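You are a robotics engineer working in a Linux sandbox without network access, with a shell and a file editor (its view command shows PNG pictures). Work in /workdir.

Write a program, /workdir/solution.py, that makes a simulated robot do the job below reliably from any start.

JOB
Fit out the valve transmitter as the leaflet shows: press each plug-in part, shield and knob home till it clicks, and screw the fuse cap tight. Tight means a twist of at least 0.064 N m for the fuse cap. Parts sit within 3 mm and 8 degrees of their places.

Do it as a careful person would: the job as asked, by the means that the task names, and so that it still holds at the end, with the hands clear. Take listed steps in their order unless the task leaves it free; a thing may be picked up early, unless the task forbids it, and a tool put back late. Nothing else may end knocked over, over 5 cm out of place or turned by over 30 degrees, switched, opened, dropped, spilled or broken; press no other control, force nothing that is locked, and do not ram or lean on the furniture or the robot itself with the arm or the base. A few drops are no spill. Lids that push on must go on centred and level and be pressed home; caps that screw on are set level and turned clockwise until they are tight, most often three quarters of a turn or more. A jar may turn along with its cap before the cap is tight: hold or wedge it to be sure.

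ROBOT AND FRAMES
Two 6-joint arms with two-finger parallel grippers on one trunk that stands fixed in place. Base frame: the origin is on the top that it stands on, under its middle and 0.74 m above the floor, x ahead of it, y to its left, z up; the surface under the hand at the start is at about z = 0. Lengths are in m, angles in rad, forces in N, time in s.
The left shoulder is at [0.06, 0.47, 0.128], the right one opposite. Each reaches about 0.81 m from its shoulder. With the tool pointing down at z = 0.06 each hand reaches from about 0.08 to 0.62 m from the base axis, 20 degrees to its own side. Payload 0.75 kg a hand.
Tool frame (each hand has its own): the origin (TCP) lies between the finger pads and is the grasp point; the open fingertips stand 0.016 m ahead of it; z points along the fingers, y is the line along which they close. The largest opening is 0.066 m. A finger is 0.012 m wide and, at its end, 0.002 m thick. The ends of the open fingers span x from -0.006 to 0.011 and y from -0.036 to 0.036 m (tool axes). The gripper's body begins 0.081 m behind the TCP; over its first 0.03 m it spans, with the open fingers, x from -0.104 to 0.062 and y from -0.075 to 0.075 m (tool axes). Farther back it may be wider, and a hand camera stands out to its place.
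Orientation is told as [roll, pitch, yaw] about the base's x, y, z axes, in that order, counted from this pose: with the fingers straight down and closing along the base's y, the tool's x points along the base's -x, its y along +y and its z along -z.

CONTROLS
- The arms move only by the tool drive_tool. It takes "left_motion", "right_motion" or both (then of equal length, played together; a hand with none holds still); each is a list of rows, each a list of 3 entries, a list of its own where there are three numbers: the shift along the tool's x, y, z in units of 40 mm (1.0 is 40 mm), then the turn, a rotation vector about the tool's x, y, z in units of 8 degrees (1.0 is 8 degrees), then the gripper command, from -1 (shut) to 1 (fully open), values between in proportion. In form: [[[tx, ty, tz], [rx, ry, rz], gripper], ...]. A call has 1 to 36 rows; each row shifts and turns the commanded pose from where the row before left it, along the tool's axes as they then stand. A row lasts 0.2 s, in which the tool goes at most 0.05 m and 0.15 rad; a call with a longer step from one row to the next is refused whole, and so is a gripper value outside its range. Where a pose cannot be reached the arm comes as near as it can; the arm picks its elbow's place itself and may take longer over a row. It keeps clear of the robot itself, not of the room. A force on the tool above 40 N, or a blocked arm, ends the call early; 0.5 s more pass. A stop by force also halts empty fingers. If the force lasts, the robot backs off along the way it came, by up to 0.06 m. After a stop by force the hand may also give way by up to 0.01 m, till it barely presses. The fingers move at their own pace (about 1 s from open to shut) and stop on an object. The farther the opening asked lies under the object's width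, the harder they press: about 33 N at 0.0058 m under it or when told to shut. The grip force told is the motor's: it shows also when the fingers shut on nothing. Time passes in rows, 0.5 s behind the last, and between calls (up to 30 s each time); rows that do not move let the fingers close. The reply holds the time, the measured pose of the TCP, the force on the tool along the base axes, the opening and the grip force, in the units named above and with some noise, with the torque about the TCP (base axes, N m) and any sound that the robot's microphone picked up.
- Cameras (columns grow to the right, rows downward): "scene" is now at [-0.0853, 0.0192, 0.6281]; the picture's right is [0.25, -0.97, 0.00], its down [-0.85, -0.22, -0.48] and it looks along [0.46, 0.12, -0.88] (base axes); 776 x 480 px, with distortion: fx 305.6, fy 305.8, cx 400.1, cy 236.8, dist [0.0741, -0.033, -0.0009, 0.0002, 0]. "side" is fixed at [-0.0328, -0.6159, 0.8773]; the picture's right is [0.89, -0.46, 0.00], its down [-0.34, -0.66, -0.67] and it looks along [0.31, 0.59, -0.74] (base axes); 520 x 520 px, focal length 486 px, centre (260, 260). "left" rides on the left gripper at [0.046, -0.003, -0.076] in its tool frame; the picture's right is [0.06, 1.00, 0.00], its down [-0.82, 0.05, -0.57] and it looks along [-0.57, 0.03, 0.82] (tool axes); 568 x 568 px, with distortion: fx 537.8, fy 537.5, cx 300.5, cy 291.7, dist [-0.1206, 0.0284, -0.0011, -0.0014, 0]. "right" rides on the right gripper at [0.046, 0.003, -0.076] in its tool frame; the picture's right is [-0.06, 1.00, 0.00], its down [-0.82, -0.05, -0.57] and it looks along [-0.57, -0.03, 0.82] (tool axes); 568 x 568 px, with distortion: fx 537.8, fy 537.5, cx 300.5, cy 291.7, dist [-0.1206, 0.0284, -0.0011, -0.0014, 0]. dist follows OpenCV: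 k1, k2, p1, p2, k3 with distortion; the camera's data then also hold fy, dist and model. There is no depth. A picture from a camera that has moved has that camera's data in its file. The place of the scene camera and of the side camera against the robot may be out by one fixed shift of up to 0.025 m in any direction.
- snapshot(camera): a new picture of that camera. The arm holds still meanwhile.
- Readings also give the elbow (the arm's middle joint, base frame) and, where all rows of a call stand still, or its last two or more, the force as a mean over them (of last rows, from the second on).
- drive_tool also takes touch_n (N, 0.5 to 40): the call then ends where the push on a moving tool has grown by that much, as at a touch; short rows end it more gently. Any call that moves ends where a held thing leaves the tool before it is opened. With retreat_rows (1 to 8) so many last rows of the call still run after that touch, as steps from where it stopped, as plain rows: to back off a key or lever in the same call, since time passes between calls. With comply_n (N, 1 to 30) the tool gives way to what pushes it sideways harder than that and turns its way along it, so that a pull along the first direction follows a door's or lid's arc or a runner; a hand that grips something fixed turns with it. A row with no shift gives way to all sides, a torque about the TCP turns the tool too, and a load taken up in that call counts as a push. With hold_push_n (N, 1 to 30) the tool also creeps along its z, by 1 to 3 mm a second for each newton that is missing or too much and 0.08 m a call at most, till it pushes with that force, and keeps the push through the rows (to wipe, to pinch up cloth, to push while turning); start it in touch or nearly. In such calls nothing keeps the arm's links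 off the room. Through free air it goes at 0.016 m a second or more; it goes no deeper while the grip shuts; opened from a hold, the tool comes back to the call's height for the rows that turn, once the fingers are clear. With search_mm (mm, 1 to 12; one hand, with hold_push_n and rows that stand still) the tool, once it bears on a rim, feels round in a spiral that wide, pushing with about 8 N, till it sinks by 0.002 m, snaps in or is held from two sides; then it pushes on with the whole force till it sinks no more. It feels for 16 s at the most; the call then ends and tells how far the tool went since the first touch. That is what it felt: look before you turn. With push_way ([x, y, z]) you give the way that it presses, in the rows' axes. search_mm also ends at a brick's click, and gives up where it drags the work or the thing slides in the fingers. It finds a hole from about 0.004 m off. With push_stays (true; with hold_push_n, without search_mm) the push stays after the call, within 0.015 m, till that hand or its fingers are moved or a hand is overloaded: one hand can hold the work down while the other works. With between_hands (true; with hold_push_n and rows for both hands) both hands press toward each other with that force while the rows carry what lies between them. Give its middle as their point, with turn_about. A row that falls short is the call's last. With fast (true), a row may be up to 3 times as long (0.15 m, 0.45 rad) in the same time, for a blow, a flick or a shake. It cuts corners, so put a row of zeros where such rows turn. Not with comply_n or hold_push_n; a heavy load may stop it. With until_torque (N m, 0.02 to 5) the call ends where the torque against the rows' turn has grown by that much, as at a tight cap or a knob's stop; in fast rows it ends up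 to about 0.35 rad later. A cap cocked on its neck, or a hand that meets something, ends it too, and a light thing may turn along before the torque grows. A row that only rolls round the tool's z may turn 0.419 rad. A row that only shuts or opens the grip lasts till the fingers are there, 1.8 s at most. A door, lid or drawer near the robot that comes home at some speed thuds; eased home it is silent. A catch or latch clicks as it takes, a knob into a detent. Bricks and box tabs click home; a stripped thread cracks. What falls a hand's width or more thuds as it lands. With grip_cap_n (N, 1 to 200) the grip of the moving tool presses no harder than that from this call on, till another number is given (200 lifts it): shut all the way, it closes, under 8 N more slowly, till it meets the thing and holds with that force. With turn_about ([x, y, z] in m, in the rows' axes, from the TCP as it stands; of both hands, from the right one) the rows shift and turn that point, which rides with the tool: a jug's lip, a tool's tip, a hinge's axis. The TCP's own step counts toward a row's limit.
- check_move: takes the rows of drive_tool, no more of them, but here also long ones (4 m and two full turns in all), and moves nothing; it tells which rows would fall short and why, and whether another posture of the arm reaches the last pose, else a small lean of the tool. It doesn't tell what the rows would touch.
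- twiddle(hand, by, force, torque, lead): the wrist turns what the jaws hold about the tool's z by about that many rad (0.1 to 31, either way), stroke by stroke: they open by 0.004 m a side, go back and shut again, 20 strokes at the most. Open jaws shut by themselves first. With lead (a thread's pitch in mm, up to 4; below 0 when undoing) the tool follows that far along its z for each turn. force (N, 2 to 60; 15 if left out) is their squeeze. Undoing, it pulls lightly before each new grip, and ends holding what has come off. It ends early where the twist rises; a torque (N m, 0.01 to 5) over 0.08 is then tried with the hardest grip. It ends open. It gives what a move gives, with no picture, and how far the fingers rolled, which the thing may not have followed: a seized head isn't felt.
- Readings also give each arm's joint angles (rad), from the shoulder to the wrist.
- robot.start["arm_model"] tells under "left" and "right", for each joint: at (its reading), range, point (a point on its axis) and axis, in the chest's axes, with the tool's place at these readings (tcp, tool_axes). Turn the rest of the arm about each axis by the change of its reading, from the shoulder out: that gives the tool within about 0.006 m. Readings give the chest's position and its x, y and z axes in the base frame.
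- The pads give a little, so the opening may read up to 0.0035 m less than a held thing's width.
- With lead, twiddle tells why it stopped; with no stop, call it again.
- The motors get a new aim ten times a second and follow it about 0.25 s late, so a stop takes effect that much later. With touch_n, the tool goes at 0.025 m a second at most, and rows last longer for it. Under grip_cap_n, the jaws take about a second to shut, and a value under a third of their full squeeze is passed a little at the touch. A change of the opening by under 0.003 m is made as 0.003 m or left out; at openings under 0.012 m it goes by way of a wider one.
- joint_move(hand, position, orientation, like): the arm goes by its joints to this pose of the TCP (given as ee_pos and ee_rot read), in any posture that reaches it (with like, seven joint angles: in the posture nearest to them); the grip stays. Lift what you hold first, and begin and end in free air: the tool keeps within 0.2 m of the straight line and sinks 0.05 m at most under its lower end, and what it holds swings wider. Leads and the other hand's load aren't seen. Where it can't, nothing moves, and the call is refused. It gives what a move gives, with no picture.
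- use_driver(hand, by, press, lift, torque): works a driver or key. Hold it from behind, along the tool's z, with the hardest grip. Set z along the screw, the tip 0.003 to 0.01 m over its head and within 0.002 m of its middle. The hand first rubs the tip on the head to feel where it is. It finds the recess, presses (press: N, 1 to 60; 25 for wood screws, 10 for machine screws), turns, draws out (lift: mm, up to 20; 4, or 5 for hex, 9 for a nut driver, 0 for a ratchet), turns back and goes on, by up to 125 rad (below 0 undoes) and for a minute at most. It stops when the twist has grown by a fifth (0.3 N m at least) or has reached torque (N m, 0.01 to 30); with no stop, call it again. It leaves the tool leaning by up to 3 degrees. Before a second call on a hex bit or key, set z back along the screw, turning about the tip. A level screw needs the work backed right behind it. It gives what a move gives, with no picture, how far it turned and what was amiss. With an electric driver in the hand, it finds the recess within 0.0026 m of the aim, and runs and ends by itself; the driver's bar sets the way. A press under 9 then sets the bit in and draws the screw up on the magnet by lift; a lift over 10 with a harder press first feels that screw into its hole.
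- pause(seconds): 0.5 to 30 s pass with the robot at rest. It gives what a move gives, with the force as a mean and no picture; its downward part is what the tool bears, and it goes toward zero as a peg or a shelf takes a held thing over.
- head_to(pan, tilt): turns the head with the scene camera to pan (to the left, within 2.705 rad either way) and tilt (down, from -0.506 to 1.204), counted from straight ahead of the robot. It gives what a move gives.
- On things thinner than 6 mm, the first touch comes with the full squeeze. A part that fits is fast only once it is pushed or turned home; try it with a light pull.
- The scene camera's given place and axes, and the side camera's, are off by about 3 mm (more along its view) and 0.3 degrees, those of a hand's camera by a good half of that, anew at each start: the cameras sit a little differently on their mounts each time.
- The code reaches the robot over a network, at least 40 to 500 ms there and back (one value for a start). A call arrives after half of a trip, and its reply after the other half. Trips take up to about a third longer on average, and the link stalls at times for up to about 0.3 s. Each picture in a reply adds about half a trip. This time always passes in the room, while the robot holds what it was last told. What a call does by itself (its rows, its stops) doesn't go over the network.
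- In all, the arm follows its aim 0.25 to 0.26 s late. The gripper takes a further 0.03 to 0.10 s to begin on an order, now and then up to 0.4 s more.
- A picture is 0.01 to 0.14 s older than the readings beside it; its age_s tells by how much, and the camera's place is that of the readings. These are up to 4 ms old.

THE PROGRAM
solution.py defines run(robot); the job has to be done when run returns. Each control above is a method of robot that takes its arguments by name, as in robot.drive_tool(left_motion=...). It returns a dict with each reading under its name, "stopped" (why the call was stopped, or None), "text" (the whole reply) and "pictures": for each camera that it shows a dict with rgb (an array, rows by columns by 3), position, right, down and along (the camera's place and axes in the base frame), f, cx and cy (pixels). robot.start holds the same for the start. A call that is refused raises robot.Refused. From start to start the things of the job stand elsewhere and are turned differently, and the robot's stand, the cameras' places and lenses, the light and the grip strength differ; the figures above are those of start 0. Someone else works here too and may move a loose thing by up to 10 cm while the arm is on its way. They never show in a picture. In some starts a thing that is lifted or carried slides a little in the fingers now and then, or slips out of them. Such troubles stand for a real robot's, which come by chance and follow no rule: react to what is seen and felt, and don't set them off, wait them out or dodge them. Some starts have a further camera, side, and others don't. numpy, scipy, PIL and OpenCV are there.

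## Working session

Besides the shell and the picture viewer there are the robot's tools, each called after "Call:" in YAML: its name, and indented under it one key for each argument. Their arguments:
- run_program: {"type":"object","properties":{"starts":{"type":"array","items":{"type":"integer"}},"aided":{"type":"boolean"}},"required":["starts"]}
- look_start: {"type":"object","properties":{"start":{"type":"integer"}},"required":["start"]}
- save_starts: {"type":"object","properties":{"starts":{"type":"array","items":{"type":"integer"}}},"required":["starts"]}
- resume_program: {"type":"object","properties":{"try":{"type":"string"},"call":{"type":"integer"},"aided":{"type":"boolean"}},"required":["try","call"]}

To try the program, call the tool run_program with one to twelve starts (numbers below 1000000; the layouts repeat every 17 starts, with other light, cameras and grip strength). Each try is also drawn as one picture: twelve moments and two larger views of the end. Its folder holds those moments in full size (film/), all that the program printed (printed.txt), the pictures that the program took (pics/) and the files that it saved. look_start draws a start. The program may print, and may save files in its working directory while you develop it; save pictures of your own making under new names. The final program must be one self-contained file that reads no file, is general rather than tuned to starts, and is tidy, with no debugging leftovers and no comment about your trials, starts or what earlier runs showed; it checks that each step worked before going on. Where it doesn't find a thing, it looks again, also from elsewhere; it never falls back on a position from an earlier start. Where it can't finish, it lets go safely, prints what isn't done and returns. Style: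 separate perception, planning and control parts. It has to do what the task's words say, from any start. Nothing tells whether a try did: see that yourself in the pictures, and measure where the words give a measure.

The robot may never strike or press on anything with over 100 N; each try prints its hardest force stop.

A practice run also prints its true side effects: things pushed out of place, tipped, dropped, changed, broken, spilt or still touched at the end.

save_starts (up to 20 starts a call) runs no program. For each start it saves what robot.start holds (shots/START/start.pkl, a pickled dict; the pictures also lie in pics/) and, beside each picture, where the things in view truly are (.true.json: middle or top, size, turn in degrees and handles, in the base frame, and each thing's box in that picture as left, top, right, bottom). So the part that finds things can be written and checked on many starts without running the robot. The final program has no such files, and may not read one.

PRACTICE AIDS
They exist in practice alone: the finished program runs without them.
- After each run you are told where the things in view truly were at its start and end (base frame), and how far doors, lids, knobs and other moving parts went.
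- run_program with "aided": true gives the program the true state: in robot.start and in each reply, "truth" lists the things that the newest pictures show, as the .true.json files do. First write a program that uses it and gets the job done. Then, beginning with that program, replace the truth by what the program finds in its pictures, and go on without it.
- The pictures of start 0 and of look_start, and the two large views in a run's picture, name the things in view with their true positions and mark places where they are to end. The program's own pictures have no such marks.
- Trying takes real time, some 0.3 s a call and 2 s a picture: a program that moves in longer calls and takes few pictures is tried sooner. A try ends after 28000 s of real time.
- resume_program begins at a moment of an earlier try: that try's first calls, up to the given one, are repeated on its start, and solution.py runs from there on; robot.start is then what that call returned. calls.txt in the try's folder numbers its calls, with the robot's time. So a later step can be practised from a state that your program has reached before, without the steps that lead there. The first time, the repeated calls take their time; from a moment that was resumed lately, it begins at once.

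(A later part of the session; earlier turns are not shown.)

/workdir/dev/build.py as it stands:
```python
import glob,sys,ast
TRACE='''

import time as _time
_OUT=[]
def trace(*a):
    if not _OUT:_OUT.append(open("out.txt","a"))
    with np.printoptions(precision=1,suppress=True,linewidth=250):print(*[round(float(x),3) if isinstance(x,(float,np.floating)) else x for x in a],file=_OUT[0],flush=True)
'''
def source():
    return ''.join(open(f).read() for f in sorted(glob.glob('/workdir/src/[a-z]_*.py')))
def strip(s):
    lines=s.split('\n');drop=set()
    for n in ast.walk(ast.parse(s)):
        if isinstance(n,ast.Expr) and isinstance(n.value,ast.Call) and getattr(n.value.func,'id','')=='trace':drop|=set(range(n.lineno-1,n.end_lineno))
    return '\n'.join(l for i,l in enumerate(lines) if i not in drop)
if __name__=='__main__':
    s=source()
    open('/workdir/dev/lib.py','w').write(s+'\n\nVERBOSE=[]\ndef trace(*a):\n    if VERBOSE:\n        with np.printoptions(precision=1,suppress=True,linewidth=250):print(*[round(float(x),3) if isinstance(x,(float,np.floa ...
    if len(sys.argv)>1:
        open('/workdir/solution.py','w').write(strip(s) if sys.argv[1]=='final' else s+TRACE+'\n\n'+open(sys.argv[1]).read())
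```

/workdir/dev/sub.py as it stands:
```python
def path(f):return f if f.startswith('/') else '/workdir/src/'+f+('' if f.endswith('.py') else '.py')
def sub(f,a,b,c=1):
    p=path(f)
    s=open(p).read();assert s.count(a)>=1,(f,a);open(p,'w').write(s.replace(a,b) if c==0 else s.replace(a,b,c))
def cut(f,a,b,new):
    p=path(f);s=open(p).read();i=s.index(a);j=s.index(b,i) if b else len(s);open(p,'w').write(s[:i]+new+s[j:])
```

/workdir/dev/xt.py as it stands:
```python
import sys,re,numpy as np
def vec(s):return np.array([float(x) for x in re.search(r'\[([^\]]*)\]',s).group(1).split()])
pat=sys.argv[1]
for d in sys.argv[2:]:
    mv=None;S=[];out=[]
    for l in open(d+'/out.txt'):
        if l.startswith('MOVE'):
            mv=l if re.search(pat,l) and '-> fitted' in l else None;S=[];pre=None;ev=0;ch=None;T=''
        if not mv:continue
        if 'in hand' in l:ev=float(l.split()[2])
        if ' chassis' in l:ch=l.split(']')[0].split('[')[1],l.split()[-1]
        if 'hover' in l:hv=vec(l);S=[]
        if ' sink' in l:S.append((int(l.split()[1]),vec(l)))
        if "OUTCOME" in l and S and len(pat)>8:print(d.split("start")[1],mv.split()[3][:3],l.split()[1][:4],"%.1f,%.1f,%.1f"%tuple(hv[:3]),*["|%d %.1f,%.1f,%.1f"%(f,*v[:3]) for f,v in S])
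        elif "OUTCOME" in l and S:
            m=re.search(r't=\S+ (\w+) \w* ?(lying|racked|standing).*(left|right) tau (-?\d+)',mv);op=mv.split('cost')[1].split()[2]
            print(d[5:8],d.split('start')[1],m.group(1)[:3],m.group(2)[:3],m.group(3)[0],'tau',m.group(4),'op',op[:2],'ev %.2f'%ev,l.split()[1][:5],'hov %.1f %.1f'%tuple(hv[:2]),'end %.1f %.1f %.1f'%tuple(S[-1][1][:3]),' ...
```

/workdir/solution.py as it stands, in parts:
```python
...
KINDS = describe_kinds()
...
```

```bash
cd /workdir && for d in runs/04[1-9]_start* runs/053_start*; do [ -f $d/out.txt ] && awk -v d=$(basename $d) '/^MOVE/{k=$4" "$5} /OUTCOME/{if($2!="home")print d,k,$2,$3} /^TROUBLE/{print d,k,$0}' $d/out.txt; done | cut -c1-140
```

```text
041_start18 coil lying TROUBLE the fingers have missed the coil
041_start18 shield lying silent [336.5
041_start18 shield lying silent [336.5
041_start18 shield lying stopped short
041_start18 shield lying stopped short
041_start18 shield lying TROUBLE the shield does not go in
041_start19 output valve TROUBLE the output valve has slipped out of the fingers
041_start19 shield lying astray [341.2
041_start19 shield lying TROUBLE the shield does not go in
041_start19 shield standing silent [341.2
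041_start19 shield standing silent [
041_start19 shield lying silent [341.2
041_start19 red crystal blocked [285.3
041_start37 shield lying silent [339.2
041_start37 shield lying blocked [
041_start37 shield lying silent [
041_start37 shield lying silent [339.
041_start46 output valve TROUBLE the output valve has slipped out of the fingers
041_start49 shield lying silent [338.2
041_start49 relay lying blocked [333.
041_start49 blue crystal blocked [282.6
041_start50 shield lying silent [345.
041_start50 shield lying silent [344.5
041_start50 shield lying silent [345.
041_start50 shield lying blocked [344.5
041_start50 shield lying blocked [344.5
041_start50 shield lying blocked [344.5
041_start50 shield lying silent [344.5
041_start50 shield racked TROUBLE there is no view of the shield
041_start82 shield lying silent [290.
041_start99 output valve TROUBLE the output valve has slipped out of the fingers
041_start99 output valve TROUBLE the fingers do not get down to the output valve
041_start99 output valve TROUBLE the fingers do not get down to the output valve
041_start99 output valve TROUBLE the fingers do not get down to the output valve
041_start99 shield lying silent [289.9
041_start99 shield lying blocked [289.8
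041_start99 shield lying blocked [289.8
041_start99 relay lying blocked [283.9
042_start103 coil lying TROUBLE the coil has been moved
042_start103 cooler lying blocked [398.3
042_start103 cooler lying blocked [398.3
042_start103 cooler lying blocked [398.3
042_start103 cooler lying blocked [398.3
042_start103 cooler lying blocked [398.3
042_start103 cooler lying blocked [398.3
042_start103 cooler lying TROUBLE the cooler does not go in
042_start103 cooler lying blocked [398.3
042_start103 cooler lying blocked [398.3
042_start103 cooler lying blocked [398.3
042_start103 cooler lying blocked [398.3
042_start103 cooler lying blocked [398.3
042_start103 cooler lying blocked [398.3
042_start103 cooler lying TROUBLE the cooler does not go in
042_start103 small valve blocked [336.4
042_start103 small valve blocked [336.4
042_start103 shield lying silent [336.3
042_start103 shield lying silent [336.3
042_start103 shield lying TROUBLE the fingers do not get down to the shield
042_start103 shield lying TROUBLE the fingers do not get down to the shield
042_start103 relay lying TROUBLE the fingers do not get down to the relay
042_start103 relay lying TROUBLE the fingers do not get down to the relay
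042_start103 blue crystal blocked [280.3
042_start105 coil lying TROUBLE the coil has been moved
042_start105 cooler standing blocked [401.2
042_start105 shield lying TROUBLE the shield has slipped out of the fingers
042_start105 relay lying blocked [333.5
042_start105 blue crystal blocked [283.4
042_start105 blue crystal blocked [283.4
042_start105 blue crystal blocked [283.4
042_start106 shield lying silent [292.4
042_start106 relay lying silent [286.5
042_start107 shield lying silent [290.1
042_start107 shield lying silent [290.1
042_start109 shield lying TROUBLE the fingers do not get down to the shield
042_start109 shield lying silent [
042_start109 relay lying blocked [333.1
042_start109 red crystal blocked [283.1
042_start109 red crystal blocked [283.1
042_start109 red crystal blocked [283.1
042_start109 red crystal blocked [283.1
042_start109 red crystal blocked [283.1
042_start109 red crystal silent [283.1
042_start109 red crystal TROUBLE the fingers do not get down to the red crystal
042_start109 knob standing blocked [280.9
042_start110 coil lying blocked [
042_start110 coil lying blocked [
042_start110 shield lying silent [341.8
042_start111 relay lying blocked [282.5
042_start112 cooler lying blocked [401.3
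042_start112 cooler lying blocked [401.3
042_start112 cooler lying blocked [401.3
042_start112 cooler lying blocked [401.3
042_start112 cooler lying blocked [401.3
042_start112 cooler lying blocked [401.3
042_start112 cooler lying TROUBLE the cooler does not go in
043_start121 coil lying silent [
043_start121 shield lying silent [341.3
043_start121 shield lying silent [
043_start121 shield lying silent [341.3
043_start125 shield lying TROUBLE the shield has slipped out of the fingers
043_start125 shield lying silent [293.8
043_start125 fuse cap blocked [286.8
043_start130 shield lying silent [341.3
043_start130 shield lying silent [341.3
043_start130 shield lying blocked [341.1
043_start130 shield lying silent [341.1
043_start130 shield racked TROUBLE there is no view of the shield
043_start130 shield racked TROUBLE there is no view of the shield
043_start131 knob standing blocked [287.6
043_start132 coil lying TROUBLE the fingers do not get down to the coil
043_start132 cooler standing blocked [401.4
043_start132 shield lying silent [339.4
043_start132 shield lying silent [
043_start132 shield lying silent [339.4
043_start132 shield lying stopped short
043_start133 small valve TROUBLE the small valve has been moved
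043_start133 small valve TROUBLE the fingers have missed the small valve
043_start133 small valve blocked [290.2
043_start133 shield lying silent [290.2
043_start133 shield lying blocked [290.2
043_start133 shield lying TROUBLE the shield has slipped out of the fingers
043_start133 relay lying blocked [284.2
043_start133 red crystal TROUBLE the fingers have missed the red crystal
043_start133 red crystal TROUBLE the fingers have missed the red crystal
043_start133 red crystal TROUBLE the fingers have missed the red crystal
047_start119 shield lying silent [339.9
047_start119 shield lying silent [339.9
047_start134 shield lying silent [338.7
047_start134 shield lying TROUBLE the fingers do not get down to the shield
047_start134 shield lying TROUBLE the shield has slipped out of the fingers
047_start134 yellow crystal blocked [283.6
047_start135 coil lying blocked [
047_start135 coil lying blocked [
047_start135 shield lying TROUBLE the fingers do not get down to the shield
047_start135 shield lying silent [345.2
047_start135 red crystal blocked [290.
047_start135 red crystal blocked [290.
047_start135 red crystal silent [290.
047_start135 red crystal silent [290.
047_start135 red crystal silent [290.
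047_start135 red crystal silent [290.
047_start137 coil lying TROUBLE the coil has been moved
047_start137 shield lying silent [336.4
047_start137 shield lying silent [336.4
047_start139 shield lying silent [339.4
047_start139 shield lying blocked [
047_start139 shield lying silent [
047_start139 relay lying blocked [333.6
047_start140 output valve TROUBLE the output valve has slipped out of the fingers
047_start140 shield lying silent [292.7
047_start141 cooler standing TROUBLE the left arm does not get through
047_start141 cooler standing TROUBLE the left arm does not get through
047_start141 cooler standing TROUBLE the left arm does not get through
047_start143 shield lying silent [339.1
047_start143 shield lying silent [
047_start143 red crystal TROUBLE the red crystal has slipped out of the fingers
047_start143 yellow crystal blocked [283.2
047_start143 yellow crystal blocked [283.2
053_start342 coil lying blocked [
053_start342 coil lying blocked [
053_start342 shield lying silent [341.
053_start342 shield lying silent [
053_start342 shield lying silent [341.
053_start342 relay lying blocked [335.
053_start345 shield lying silent [290.5
053_start345 shield lying silent [290.5
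053_start345 relay lying blocked [284.5
053_start345 blue crystal blocked [234.5
053_start345 blue crystal blocked [234.5
053_start345 blue crystal blocked [234.5
053_start345 blue crystal blocked [234.5
053_start345 blue crystal blocked [234.5
053_start345 blue crystal blocked [234.5
053_start345 blue crystal TROUBLE the blue crystal does not go in
053_start345 blue crystal TROUBLE the fingers have missed the blue crystal
053_start345 blue crystal TROUBLE the fingers have missed the blue crystal
053_start345 blue crystal TROUBLE the fingers have missed the blue crystal
053_start345 blue crystal silent [234.5
053_start345 blue crystal TROUBLE the fingers have missed the blue crystal
053_start345 blue crystal TROUBLE the fingers have missed the blue crystal
053_start346 shield lying TROUBLE the fingers do not get down to the shield
053_start346 shield lying silent [294.
053_start346 shield lying silent [294.4
053_start346 relay lying blocked [287.3
053_start348 coil lying blocked [
053_start348 coil lying blocked [
053_start348 small valve blocked [341.6
053_start348 small valve blocked [341.6
053_start348 small valve blocked [341.6
053_start348 small valve blocked [341.6
053_start348 small valve blocked [341.6
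053_start348 small valve blocked [341.6
053_start348 small valve TROUBLE the small valve does not go in
053_start348 shield lying silent [341.6
053_start348 red crystal blocked [285.9
053_start349 red crystal blocked [232.6
053_start350 red crystal blocked [281.7
053_start351 shield lying silent [341.2
053_start351 shield lying silent [
053_start351 shield lying silent [341.2
053_start354 shield lying silent [290.2
053_start354 shield lying blocked [290.2
053_start354 relay lying blocked [284.2
053_start354 relay lying blocked [284.2
053_start354 relay lying silent [284.2
053_start354 relay racked TROUBLE the relay has slipped out of the fingers
```

```bash
cd /workdir && export OMP_NUM_THREADS=1; sed -n 1,103p src/d_chassis.py | grep -n -i -A22 "class Seat" | head -70; python dev/xt.py "relay lyi" runs/053_start* runs/047_start* runs/042_start106| cut -c1-330
```

```text
342 rel bloc 0.0,-0.2,10.9 |0 0.1,-0.2,8.5 |0 0.0,-0.3,6.5 |0 -0.1,-0.2,6.3 |3 0.1,-0.2,6.0 |6 0.1,-0.2,5.6 |9 0.1,-0.1,4.9 |12 0.2,-0.1,4.4 |15 -0.0,-0.1,4.3
342 rel home -0.3,0.1,11.5 |0 -0.3,0.1,11.4 |3 0.2,-0.3,9.7 |3 0.1,-0.1,8.7 |6 0.0,-0.2,5.7 |6 -0.0,-0.2,5.1 |9 0.1,-0.2,4.7 |12 0.1,-0.4,3.9 |15 0.2,-0.3,-0.1
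345 rel bloc 0.1,0.3,11.1 |0 0.1,0.4,7.9 |0 0.0,0.3,6.3 |0 0.1,0.4,6.0 |3 0.1,0.3,5.9 |6 0.2,0.2,5.5 |9 0.3,0.2,5.0 |12 0.3,0.3,4.7 |15 0.4,0.4,4.4
345 rel home 0.0,0.2,11.2 |0 0.2,0.3,8.3 |0 0.2,0.1,5.8 |0 0.1,0.1,5.7 |3 0.2,0.1,5.6 |6 0.2,0.0,5.5 |9 0.2,0.0,5.1 |12 0.2,-0.1,4.9 |15 0.2,0.1,1.3
346 rel bloc 0.1,-0.0,10.4 |0 -0.0,0.2,8.5 |0 0.1,-0.1,6.3 |0 -0.0,-0.1,5.5 |3 0.1,-0.1,5.4 |6 0.1,-0.1,5.4 |9 0.1,-0.1,5.2 |12 0.2,-0.1,4.8 |15 0.2,-0.2,4.2
346 rel home -0.0,-0.1,11.8 |0 0.0,-0.1,9.3 |0 0.4,-0.1,6.5 |0 0.1,-0.1,5.7 |3 0.2,-0.1,5.6 |6 0.1,-0.2,5.5 |9 0.3,-0.1,5.2 |12 0.3,-0.2,4.9 |15 0.1,-0.3,4.5 |18 0.3,-0.2,0.6
348 rel home 0.2,0.3,9.8 |0 0.4,-0.4,3.6 |0 -0.4,0.5,1.4 |0 0.2,0.2,0.9 |3 0.1,-0.0,-0.6 |3 0.1,0.0,-0.8 |6 0.2,-0.0,-3.5 |6 0.1,0.1,-4.0 |9 -0.0,-0.2,-4.3 |12 0.1,0.1,-4.8 |15 0.1,0.2,-4.9 |18 -0.2,0.0,-5.7 |21 -0.2,-0.1,-6.0 |24 -0.3,-0.3,-9.2
349 rel home -0.2,0.3,11.2 |0 -0.2,0.3,8.4 |0 -0.2,0.0,5.2 |0 -0.2,-0.0,5.2 |3 -0.2,-0.1,4.7 |6 -0.3,0.2,4.3 |9 -0.3,0.2,4.0 |12 -0.3,0.1,3.8 |15 -0.4,-0.2,3.7 |18 -0.3,-0.1,-0.4
350 rel home -0.3,-0.2,10.7 |0 -0.1,0.2,8.4 |0 -0.2,-0.1,7.8 |3 -0.1,-0.2,5.6 |3 -0.1,-0.2,5.5 |6 0.1,0.1,5.2 |9 0.1,0.0,4.8 |12 -0.1,-0.0,4.2 |15 0.0,-0.1,3.6 |18 0.1,0.1,-0.8
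351 rel home -0.0,0.2,10.3 |0 -0.1,0.4,7.5 |0 -0.2,0.3,5.1 |0 -0.2,0.3,4.6 |3 -0.1,0.1,4.5 |6 -0.2,0.1,4.0 |9 -0.4,0.1,3.7 |12 -0.2,0.0,3.1 |15 -0.2,-0.0,-0.8
354 rel bloc 1.0,0.4,10.5 |0 1.6,1.9,10.3 |3 1.7,2.5,9.6 |6 1.5,2.5,9.7 |9 1.5,2.3,9.4 |12 1.4,2.2,9.4 |15 1.5,1.9,9.1
354 rel bloc 0.7,0.4,10.8 |0 1.3,1.0,9.9 |3 1.4,-0.5,6.2 |3 1.5,-0.4,5.5 |6 1.5,-0.1,5.2 |9 1.5,-0.1,5.2 |12 1.6,-0.1,5.1 |15 1.9,-0.2,4.9 |18 2.4,-0.2,4.6
354 rel sile 0.4,0.4,8.0 |0 0.6,0.4,4.4 |0 0.5,0.4,4.5 |3 0.6,0.5,4.4 |6 0.6,0.5,4.4 |9 0.6,0.5,4.4 |12 0.6,0.5,4.3 |15 1.0,0.5,4.1 |18 2.5,0.2,3.1 |21 5.2,0.1,0.6 |21 5.2,0.2,0.7 |24 5.2,0.2,0.6
119 rel home -0.2,0.3,11.0 |0 0.2,-0.3,7.6 |0 -0.2,0.2,5.8 |0 -0.1,0.3,5.7 |3 -0.0,0.2,5.6 |6 -0.0,0.2,5.4 |9 0.1,0.2,4.5 |12 0.2,0.2,4.3 |15 0.1,-0.1,3.6 |18 0.1,0.1,-0.0
134 rel home -0.1,-0.0,11.0 |0 -0.1,-0.1,8.7 |0 -0.1,-0.1,6.2 |0 -0.1,-0.2,6.2 |3 -0.0,-0.2,5.9 |6 -0.1,-0.2,5.7 |9 -0.0,-0.0,4.5 |9 -0.1,-0.0,4.5 |12 -0.0,-0.0,4.4 |15 -0.1,-0.3,0.9
135 rel home -0.3,-0.1,9.7 |0 -0.5,-0.0,8.4 |0 -0.2,-0.1,5.8 |0 -0.3,0.0,5.8 |3 -0.3,-0.0,5.6 |6 -0.2,-0.2,5.4 |9 -0.1,-0.3,5.0 |12 -0.4,-0.3,3.8 |12 -0.4,-0.2,3.7 |15 -0.5,-0.3,3.5 |18 -0.5,-0.1,-0.3
137 rel home 0.1,0.2,10.9 |0 0.3,-0.2,8.9 |0 0.3,-0.2,5.7 |0 0.2,-0.1,5.8 |3 0.1,-0.1,5.4 |6 0.1,-0.0,5.2 |9 0.2,0.0,4.9 |12 0.2,-0.1,3.9 |15 0.2,0.0,3.4 |18 0.2,-0.2,-0.6
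139 rel bloc -0.1,0.2,11.5 |0 -0.2,0.2,11.1 |3 0.1,-0.2,9.6 |3 0.1,-0.1,9.1 |6 0.4,0.1,6.2 |6 0.3,-0.1,5.6 |9 0.0,0.2,4.6 |12 0.0,0.1,4.3 |15 0.1,0.0,4.2
139 rel home -0.0,0.4,11.3 |0 0.1,0.2,9.0 |0 -0.2,0.2,6.3 |0 -0.1,0.3,6.2 |3 -0.1,0.3,5.8 |6 -0.0,0.3,5.3 |9 -0.0,0.2,4.4 |12 0.1,0.2,4.1 |15 0.1,0.4,3.8 |18 -0.1,0.3,0.0
140 rel home -0.3,-0.7,11.3 |0 -0.3,-0.1,5.5 |0 0.4,-0.4,1.2 |0 -1.0,-0.2,0.2 |0 -1.0,-0.2,-0.2 |3 -0.9,0.2,-1.1 |6 -1.0,-0.1,-2.7 |6 -0.9,0.0,-4.2 |6 -0.9,-0.3,-5.1 |9 -0.8,0.0,-6.3 |9 -0.9,-0.0,-6.7 |12 -1.0,-0.1,-8.8 |12 -0.9,0.0,-10.8
143 rel home -0.5,0.0,11.4 |0 -0.4,-0.1,9.0 |0 -0.2,-0.3,6.3 |0 -0.3,-0.4,5.2 |0 -0.3,-0.3,5.1 |3 -0.3,-0.3,4.9 |6 -0.3,-0.3,4.8 |9 -0.2,-0.3,4.6 |12 -0.3,-0.3,4.0 |15 -0.3,-0.2,3.6 |18 -0.3,0.0,-0.1
106 rel sile -0.5,-0.1,9.7 |0 0.3,0.7,3.1 |0 0.5,-0.9,0.7 |0 -0.6,-0.2,0.6 |3 -1.2,-0.1,0.3 |6 -1.7,-0.2,-0.2 |9 -1.8,-0.2,-0.3 |12 -2.1,-0.2,-0.8 |15 -2.6,-0.1,-1.2 |18 -3.0,-0.1,-1.2 |21 -3.3,-0.1,-1.4 |24 -4.2,-0.1,-2.5 |24 -4.5,-0.1,-2.9
```

```bash
cd /workdir && grep -n -i "depth" src/* | head; sed -n '/^class Seat/,/^[a-zA-Z]/p' src/e_parts.py; grep -n -B2 -A16 "^SEATS" src/e_parts.py; grep -n -i "relay" src/*
```

```text
src/e_parts.py:225:    def depth(self):
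src/f_vision.py:33:        depth = np.maximum(points[..., Z], 1e-3)
src/f_vision.py:34:        x, y = np.clip(points[..., X] / depth, -1.7, 1.7), np.clip(points[..., Y] / depth, -1.7, 1.7)
src/j_hold.py:62:        depth, nearest, least = (np.full(len(rays), 0.02) for _ in range(3))
src/j_hold.py:64:            distance = np.min([solid.distance(rays * depth[:, None]) for solid in part_solids(kind, view)], axis=0)
src/j_hold.py:65:            nearest, least = np.where(distance < least, depth, nearest), np.minimum(distance, least)
src/j_hold.py:66:            depth = depth + np.clip(distance, 0, 0.02) / 1.2
src/p_routes.py:62:        lowest = seat.depth + 0.002 if KINDS[seat.kind].pins or seat.kind == "fuse" else 0.002
src/p_routes.py:97:                depth = (rim - RACK_FLOOR) * MM
src/p_routes.py:99:                places += [Place(pose @ spin(Z, turn), "racked", depth, depth + (2 - kind.pins) * MM, 4.0) for turn in turns]
class Seat:
    """Where a part is to stand, in mm on the chassis: its foot, and the foot's height at the rim it has to pass."""
    kind: str
    x: float
    y: float
    z: float
    rim: float
    clear: float = 0        # the height of whatever the part has to be lowered over first
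    clicks: bool = True

    @property
    def depth(self):
        return (self.rim - self.z) * MM

    @property
    def lift(self):
        """How far above the seat the part is free to move sideways."""
        return (max(self.rim + KINDS[self.kind].pins, self.clear) - self.z) * MM

    def pose(self, chassis):
        return chassis @ shift(self.x * MM, self.y * MM, self.z * MM)


def leaflet_steps():
src/d_chassis.py:21:RELAY_SOCKET = (-12, 72, 14.35, 14.35, 3.05, 12.8)
src/d_chassis.py:23:SQUARE_SOCKETS = [RELAY_SOCKET, *CRYSTAL_SOCKETS.values()]
src/d_chassis.py:60:              "relay": [(-36, 219, -28.5)], "small valve": [(-5, y, -33) for y in (-215, -270, -325)],
src/e_parts.py:103:    relay, crystal = can_outline(14, 14, 37, 7), can_outline(4.5, 9.5, 24)
src/e_parts.py:113:        Kind("relay", (14, 14), 37, 7, False, True, relay, [(1.5, 5.5, BLACK), (10, 34, GREEN)]),
src/e_parts.py:203:         "small valve": (3, 37, (21, 21)), "shield": (2, 59, (31, 31)), "relay": (2, 36, (28, 28)),
src/e_parts.py:208:           "relay": (37, 12), "knob": (21, 12)} | {name + " crystal": (24, 0) for name in CRYSTAL_COLOURS}
src/e_parts.py:246:    seats += [inside("relay", RELAY_SOCKET), inside("fuse", FUSE_HOLDER, False)]
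src/u_handle.py:10:RIM_FORCES = dict.fromkeys(KINDS, 6) | {"relay": 15, "shield": 3}
```

```bash
cd /workdir && sed -n 14,30p src/d_chassis.py; sed -n 60,135p src/e_parts.py; sed -n 195,249p src/e_parts.py
```

```text
COIL_SOCKET = (56, -114, 18.85, 15.35, 17)
OUTPUT_SOCKETS = [(56, y, 20.55, 16.7, 19) for y in (-48, 18)]
SMALL_SOCKETS = [(-6, y, 13.5, 10.85, 16) for y in (18, -40, -98)]
FUSE_HOLDER = (-12, 124, 8.9, 5.5, 21.9)
SHAFTS = [(-64, y, 3, 0, 15) for y in (-50, -112)]
ROUND_SOCKETS = [COIL_SOCKET, *OUTPUT_SOCKETS, *SMALL_SOCKETS, FUSE_HOLDER]
# x, y, inner half sizes along x and y, wall, height
RELAY_SOCKET = (-12, 72, 14.35, 14.35, 3.05, 12.8)
CRYSTAL_SOCKETS = {colour: (-62, y, 4.85, 9.85, 3.1, 10) for colour, y in (("red", 118), ("yellow", 68), ("blue", 18))}
SQUARE_SOCKETS = [RELAY_SOCKET, *CRYSTAL_SOCKETS.values()]


def chassis_outline():
    outline = Outline()
    outline.block(*BODY, 3, 8)
    outline.block(*TRANSFORMER, 4.7, 5.5)
    outline.box(*TRANSFORMER_BELLS)
    colours: list       # (from height, to height, colour)
    marks: Outline = None

    @property
    def bulk(self):
        return self.height * self.half[X] * self.half[Y]

    @property
    def is_flat(self):
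        """Such a part can topple in a rack, and can twist in the fingers without the hand's camera showing it."""
        return self.half[X] != self.half[Y]


# Colours as the logarithm of red to green, blue to green and brightness, against the table's; then the leeway of each.
ORANGE = (0.51, -0.41, -0.43), (0.14, 0.17, 0.4)
BROWN = (0.19, 0.02, -0.9), (0.1, 0.1, 0.35)
GLASS = (-0.09, 0.17, -0.42), (0.05, 0.06, 0.25)
SILVER = (-0.07, 0.18, 0.1), (0.05, 0.06, 0.7)
BLACK = (-0.06, 0.15, -1.0), (0.08, 0.09, 0.4)
GREEN = (-0.74, -0.32, -0.5), (0.35, 0.2, 0.35)
STEEL = (-0.06, 0.17, 0.1), (0.06, 0.08, 0.7)
MAROON = (0.76, 0.14, -0.42), (0.3, 0.1, 0.45)
CREAM = (-0.02, 0.02, 0.41), (0.05, 0.07, 0.35)
CRYSTAL_COLOURS = {"red": ((0.87, 0.12, -0.43), (0.35, 0.1, 0.45)), "yellow": ((0.1, -0.95, 0), (0.08, 0.45, 0.45)),
                   "blue": ((-0.41, 0.8, -0.3), (0.25, 0.3, 0.45))}


def describe_kinds():
    coil = turned_outline([(15, 1.6), (15, 21), (15.7, 21), (15.7, 55), (15, 55), (15, 58.4)],
                          [(13.4, 0), (15, 1.6), (15, 58.4), (13.4, 60)], [(13.4, 0, 60), (15, 1.6, 58.4)])
    output = valve_outline([(16.4, 1.5), (16.4, 21.2), (15.7, 21.2), (18, 27.5), (18, 74), (12.9, 82.8), (6.3, 85.2),
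                            (4.4, 85.2), (4.4, 95)], [(14.9, 0), (16.4, 1.5), (16.4, 21.2), (3.9, 95.2), (15.5, 31.6),
                                                      (15.5, 68.7)],
                           [(14.9, 0, 2), (16.4, 1.5, 21.2), (3.9, 85, 95.2)], (11.1, 31.6, 68.7))
    small = valve_outline([(10.5, 1.2), (10.5, 37.5), (5.4, 44.4), (2.1, 47.7)], [(9.3, 0), (9.1, 8.2), (9.1, 33.3)],
                          [(9.3, 0, 3)], (6.7, 8.2, 33.3))
    shield = turned_outline([(15.5, 0), (15.5, 59.5)], [(15.5, 0), (15.5, 59.5)], [(15.5, 0, 59.5)])
    cooler = turned_outline([(13, 1), (13, 18.2)], [(13, 0), (13, 1.8), (13, 16.4), (13, 18.2)], [(13, 0, 18.2)])
    fuse = turned_outline([(5, 1), (5, 37)], [(4.3, 38), (5, 28.4), (5, 9.6), (5, 1)], [(5, 1, 37), (4.3, 0, 38)])
    cap = turned_outline([(12.3, 0), (12.3, 20), (13.1, 20), (13.1, 31)], [(12.3, 0), (13.1, 31)],
                         [(12.3, 0, 20), (13.1, 20, 31)])
    knob = turned_outline([(15.8, 0), (15.8, 2.3), (11.8, 2.3), (11.8, 21)], [(15.8, 0), (15.8, 2.3), (11.8, 21)],
                          [(15.8, 0, 2.3), (11.8, 0, 21)])
    relay, crystal = can_outline(14, 14, 37, 7), can_outline(4.5, 9.5, 24)
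    crystal_pins = marks_on(crystal, [(0, side * y) for side in (-1, 1) for y in (5.5, 6.7)], 4)
    kinds = [
        Kind("coil", (15.8, 15.8), 60, 7, True, True, coil, [(4, 56, ORANGE)], marks_on(coil, pin_ring(9), 7)),
        Kind("output valve", (18, 18), 95.2, 9, True, True, output, [(4, 18, BROWN), (35, 65, GLASS)]),
        Kind("cooler", (13, 13), 18.2, 0, True, False, cooler, [(16, 18, SILVER)], marks_on(cooler, rings=[(6, 0)])),
        Kind("small valve", (10.5, 10.5), 47.7, 6.5, True, True, small, [(12, 30, GLASS)],
             marks_on(small, pin_ring(6), 6.5)),
        Kind("shield", (15.5, 15.5), 59.5, 0, True, True, shield, [(5, 55, BLACK)],
             marks_on(shield, rings=[(5.6, 59.5), (13.6, 0)])),
        Kind("relay", (14, 14), 37, 7, False, True, relay, [(1.5, 5.5, BLACK), (10, 34, GREEN)]),
        Kind("fuse", (5, 5), 38, 0, True, False, fuse, [(30, 37, STEEL)]),
        Kind("fuse cap", (13.1, 13.1), 31, 0, True, False, cap, [(20, 31, MAROON)]),
        Kind("knob", (15.8, 15.8), 21, 0, True, False, knob, [(18, 21, CREAM)])]
    kinds += [Kind(name + " crystal", (4.5, 9.5), 24, 4, False, True, crystal, [(4, 20, colour)], crystal_pins)
              for name, colour in CRYSTAL_COLOURS.items()]
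    return {kind.name: kind for kind in kinds}


KINDS = describe_kinds()
PART_COUNTS = {name: 1 for name in KINDS} | {"output valve": 2, "cooler": 2, "small valve": 3, "shield": 3, "knob": 2}


def resting_pose(kind, posture):
    """A part's pose on a table, with the middle of its footprint at the origin."""
    if posture == "standing":
        return np.eye(4)
    if posture == "upside down":
        return shift(z=kind.height * MM) @ spin(X, np.pi)
    if posture == "lying":
        return shift(-kind.height / 2 * MM, 0, kind.half[X] * MM) @ spin(Y, np.pi / 2)
    return shift(-kind.height / 2 * MM, 0, kind.half[Y] * MM) @ spin(Y, np.pi / 2) @ spin(Z, np.pi / 2)

        """Whether the two could not both be there."""
        small, big = sorted((self, other), key=lambda part: part.kind.bulk)
        spine = move_points(small.pose, np.linspace(0.1, 0.8, 7)[:, None] * (0, 0, small.kind.height * MM))
        return big.solids()[0].distance(spine).min() - min(small.kind.half) * MM < -0.004


# Where the fingers may hold each kind: from height, to height, and the widths there along y and along x.
HOLDS = {"coil": (3, 58, (31, 31)), "output valve": (28, 73, (36, 36)), "cooler": (2, 18, (25.8, 25.8)),
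         "small valve": (3, 37, (21, 21)), "shield": (2, 59, (31, 31)), "relay": (2, 36, (28, 28)),
         "fuse": (2, 37, (10, 10)), "fuse cap": (3, 31, (25.5, 25.5)), "knob": (5, 21, (23.5, 23.5))}
HOLDS |= {name + " crystal": (1, 23, (19, 9)) for name in CRYSTAL_COLOURS}
# Where the fingertips press on each kind from above: the height, and the opening between them.
PRESSES = {"coil": (60, 12), "output valve": (85, 14), "cooler": (18, 12), "small valve": (45, 9), "shield": (59.5, 18),
           "relay": (37, 12), "knob": (21, 12)} | {name + " crystal": (24, 0) for name in CRYSTAL_COLOURS}
# Kinds whose members look alike, though each may latch on one of their seats only.
PAIRED = ("shield", "knob")


@dataclass(eq=False)
class Seat:
    """Where a part is to stand, in mm on the chassis: its foot, and the foot's height at the rim it has to pass."""
    kind: str
    x: float
    y: float
    z: float
    rim: float
    clear: float = 0        # the height of whatever the part has to be lowered over first
    clicks: bool = True

    @property
    def depth(self):
        return (self.rim - self.z) * MM

    @property
    def lift(self):
        """How far above the seat the part is free to move sideways."""
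        return (max(self.rim + KINDS[self.kind].pins, self.clear) - self.z) * MM

    def pose(self, chassis):
        return chassis @ shift(self.x * MM, self.y * MM, self.z * MM)


def leaflet_steps():
    """The seats in the order in which the leaflet fills them."""
    def inside(kind, socket, clicks=True):
        return Seat(kind, *socket[:2], KINDS[kind].pins - 1, socket[-1], clicks=clicks)

    seats = [inside("coil", COIL_SOCKET)] + [inside("output valve", socket) for socket in OUTPUT_SOCKETS]
    seats += [Seat("cooler", *socket[:2], 93.5, 103.3, clicks=False) for socket in OUTPUT_SOCKETS]
    seats += [inside("small valve", socket) for socket in SMALL_SOCKETS]
    seats += [Seat("shield", *socket[:2], -1, socket[-1], 54) for socket in SMALL_SOCKETS]
    seats += [inside("relay", RELAY_SOCKET), inside("fuse", FUSE_HOLDER, False)]
    seats += [Seat("fuse cap", *FUSE_HOLDER[:2], 18.8, FUSE_HOLDER[-1], 38, False)]
    seats += [inside(colour + " crystal", socket) for colour, socket in CRYSTAL_SOCKETS.items()]
    return seats + [Seat("knob", *shaft[:2], 4.6, shaft[-1]) for shaft in SHAFTS]
```

```bash
cd /workdir && export OMP_NUM_THREADS=1; python dev/xt.py "coil lying" runs/053_start* runs/047_start135 runs/042_start110| cut -c1-250; python dev/xt.py "small valve" runs/053_start348 runs/053_start342 | cut -c1-250
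```

```text
342 coi bloc 0.2,-0.4,14.4 |0 1.3,0.4,10.5 |0 1.5,0.4,10.4 |3 1.2,0.1,10.4 |6 0.8,0.1,10.3
342 coi bloc -0.2,-0.2,15.2 |0 1.5,0.3,10.2 |0 1.8,0.1,9.8 |3 1.6,-0.2,9.7 |6 1.3,-0.1,9.6 |9 1.3,-0.2,9.6
342 coi home 0.2,0.0,14.1 |0 0.6,0.1,9.0 |0 1.1,0.4,3.7 |0 1.7,-0.1,3.8 |3 1.3,-0.3,3.4 |6 0.8,0.1,3.3 |9 0.7,0.0,3.2 |12 0.2,0.1,2.6 |15 0.2,-0.1,2.2
345 coi home -0.6,-0.4,14.0 |0 1.0,-0.0,8.1 |0 0.9,0.3,2.9 |0 1.1,0.3,2.8 |3 1.6,0.3,2.8 |6 1.8,0.3,2.6 |9 1.8,0.4,2.5 |12 1.8,0.2,2.5 |15 1.5,0.2,1.7
346 coi home 0.5,-0.4,13.4 |0 0.2,0.2,6.2 |0 -0.2,-0.4,3.5 |0 -0.2,-0.5,3.5 |3 0.0,-0.5,3.4 |6 -0.1,-0.6,3.4 |9 -0.2,-0.6,3.3 |12 -0.2,-0.6,3.3 |15 -0.1,-0.6,3.2 |18 0.2,-0.2,2.4
348 coi bloc 0.7,0.6,14.6 |0 0.6,0.2,11.5 |0 1.1,-0.4,11.2 |3 0.9,0.4,11.2 |6 0.8,0.4,11.1
348 coi bloc -0.4,0.4,13.1 |0 0.3,0.5,11.2 |0 1.4,0.2,10.5 |3 1.4,0.4,10.5 |6 1.6,0.3,10.2 |9 1.5,0.5,10.3
348 coi home -0.7,-0.5,14.5 |0 0.5,-0.0,10.0 |0 1.3,-0.1,8.7 |0 1.2,0.1,8.6 |3 0.3,0.5,5.9 |3 0.4,0.6,5.0 |6 0.2,0.6,4.2 |9 0.1,0.6,4.0 |12 -0.1,0.7,3.8 |15 -0.3,0.7,3.0
349 coi home -0.3,-0.3,13.0 |0 0.2,-0.2,9.1 |0 1.9,-0.3,7.3 |0 1.6,-0.8,2.7 |0 2.1,-0.5,2.6 |3 1.9,-0.7,2.4 |6 1.9,-0.8,2.4 |9 1.8,-0.9,2.4 |12 1.7,-1.0,2.3 |15 1.5,-0.7,1.5
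350 coi home -0.2,0.6,12.6 |0 0.5,-0.6,6.5 |0 1.3,-0.3,2.8 |0 1.4,-0.3,2.3 |3 1.3,-0.4,2.1 |6 1.4,-0.3,1.9 |9 1.5,-0.2,1.9 |12 1.5,-0.2,1.8 |15 1.2,-0.5,0.7
351 coi home 0.2,-0.7,12.3 |0 0.5,-0.1,8.9 |0 1.7,-0.0,6.4 |0 2.1,-0.4,2.8 |0 2.1,0.1,2.8 |3 2.1,0.1,2.5 |6 2.1,0.1,2.4 |9 2.1,0.1,2.4 |12 1.9,0.0,2.2 |15 2.0,-0.2,2.0
354 coi home 0.1,-0.0,13.7 |0 0.0,0.1,8.2 |0 1.2,0.1,2.9 |0 1.2,0.2,2.7 |3 1.3,0.3,2.6 |6 1.4,0.4,2.5 |9 1.4,0.4,2.5 |12 1.3,0.3,2.4 |15 1.2,0.0,1.5
135 coi bloc 0.4,-0.4,12.9 |0 0.4,-0.8,12.6 |3 0.2,-0.5,12.6 |6 0.1,-0.5,12.5
135 coi bloc -0.4,-0.1,13.8 |0 0.4,-0.9,12.5 |0 1.1,-1.4,12.7 |3 0.8,-1.2,12.6 |6 0.2,-0.5,12.5 |9 -0.0,-0.3,12.4
135 coi home -0.5,0.7,12.7 |0 1.3,-0.2,10.3 |0 1.5,0.4,6.2 |0 1.5,0.2,4.7 |0 1.4,0.1,4.5 |3 1.5,0.4,4.7 |6 1.5,0.5,4.5 |9 1.5,0.5,4.3 |12 1.5,0.4,4.0 |15 0.1,0.4,3.2
110 coi bloc -0.1,-0.2,12.6 |0 0.7,0.2,12.4 |3 0.7,0.4,12.4 |6 0.4,0.5,12.4
110 coi bloc 0.4,-0.8,14.1 |0 0.1,-0.3,12.1 |0 1.2,-0.6,12.0 |3 1.1,-0.4,12.1 |6 0.8,-0.3,12.2 |9 0.5,-0.2,12.1
110 coi home -0.1,-0.1,13.7 |0 0.7,0.1,10.0 |0 1.2,0.3,4.4 |0 1.4,-0.1,4.2 |3 1.3,0.0,4.2 |6 1.2,0.2,3.8 |9 1.2,0.2,4.0 |12 1.4,0.5,3.1
348 sma bloc -0.6,0.4,14.8 |0 -0.8,0.1,14.6 |3 0.4,0.2,11.3 |3 0.5,0.0,8.5 |3 -0.1,0.2,8.5 |6 -0.2,0.1,8.4
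348 sma bloc -0.1,-0.0,15.0 |0 -0.4,0.2,15.1 |3 0.9,0.1,10.4 |3 0.4,0.1,9.2 |3 -0.2,-0.2,9.0 |6 -0.3,-0.1,9.0 |9 -0.2,-0.2,9.0
348 sma bloc -1.3,-0.3,14.9 |0 -1.5,-0.0,9.7 |0 -2.4,-0.5,9.7 |3 -2.0,-0.6,9.7 |6 -1.9,-0.7,9.6 |9 -1.8,-0.6,9.6
348 sma bloc -0.3,-0.3,17.1 |0 -0.3,-0.2,16.6 |3 0.1,-0.2,15.9 |6 0.9,0.0,9.7 |6 0.7,-0.1,9.5 |9 0.5,-0.3,9.0
348 sma bloc -2.4,0.2,17.4 |0 -2.6,0.1,16.4 |3 -2.7,0.2,16.4 |6 -2.7,0.2,16.2 |9 -2.6,0.3,16.2
348 sma bloc 1.9,-0.2,11.7 |0 1.6,-0.3,10.2 |0 1.3,-0.3,10.2 |3 1.3,-0.3,10.1 |6 1.3,-0.2,10.0 |9 1.3,-0.3,9.9
348 sma home -0.1,-0.2,11.9 |0 0.6,-0.1,4.1 |0 0.6,-0.2,1.6 |0 1.0,0.4,1.6 |3 1.0,0.3,1.4 |6 1.1,0.3,1.4 |9 1.0,0.3,1.4 |12 0.9,0.4,1.3 |15 0.9,0.1,0.4
348 sma home 0.4,0.3,13.7 |0 0.4,-0.5,7.4 |0 1.1,0.6,2.6 |0 1.6,0.5,1.6 |0 1.5,0.1,1.5 |3 1.4,-0.1,1.5 |6 1.2,-0.3,1.5 |9 1.3,-0.2,1.5 |12 1.3,-0.2,1.4 |15 0.8,-0.5,1.2 |18 0.7,0.3,0.2
348 sma home -1.0,0.2,15.1 |0 -0.1,-0.7,9.2 |0 -0.4,0.0,3.3 |0 -0.4,0.2,3.3 |3 -0.3,0.1,3.2 |6 -0.3,0.1,3.1 |9 -0.4,0.0,3.0 |12 -0.3,-0.0,3.0 |15 -0.0,0.1,2.0
342 sma home -0.0,-0.8,13.2 |0 0.1,0.7,7.4 |0 -0.3,-0.0,1.6 |0 -0.6,-0.0,1.5 |3 -0.5,0.1,1.4 |6 -0.6,0.0,1.3 |9 -0.5,0.0,1.3 |12 -0.1,0.1,1.2 |15 -0.2,-0.1,1.0 |18 -0.1,-0.0,0.3
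342 sma home -0.9,0.0,14.7 |0 -0.8,-0.6,8.7 |0 -1.5,-0.6,7.5 |0 -1.1,-0.3,1.8 |0 -1.1,-0.4,1.8 |3 -1.0,-0.4,1.5 |6 -0.9,-0.3,1.3 |9 -1.1,-0.3,1.3 |12 -1.2,-0.3,1.2 |15 -1.1,-0.3,1.0 |18 -0.0,-0.1,0.3
342 sma home -0.6,0.7,13.5 |0 0.3,0.1,7.5 |0 0.0,0.3,2.4 |0 0.1,0.3,2.2 |3 -0.1,0.3,2.1 |6 -0.0,0.3,2.0 |9 -0.0,0.3,1.9 |12 0.1,0.2,2.0 |15 0.4,-0.1,1.1
```

```bash
cd /workdir && export OMP_NUM_THREADS=1 OPENBLAS_NUM_THREADS=1 && cat > tmp/e.py <<'EOF'
import sys;sys.path.insert(0,'dev')
from sub import sub
sub('u_handle',"""GIVE = 0.4 ""","""# How far under the rim a part counts as being in its socket. The relay meets its latch sooner than the others.
PAST_RIM = dict.fromkeys(KINDS, 0.003) | {"relay": 0.002}
GIVE = 0.4 """)
sub('u_handle',"is_down = clicks and height < rim - 0.003","is_down = clicks and height < rim - PAST_RIM[self.kind.name]")
EOF
python tmp/e.py && python dev/build.py final && python tmp/lint.py; cp solution.py tmp/final_b.py; rm -rf bak/src_055; cp -r src bak/src_055; python dev/build.py dev/job.py; df -h /workdir | tail -1
```

```text
attrs never read set()
3381 lines
/dev/vda        252G   14G   68G  17% /
```

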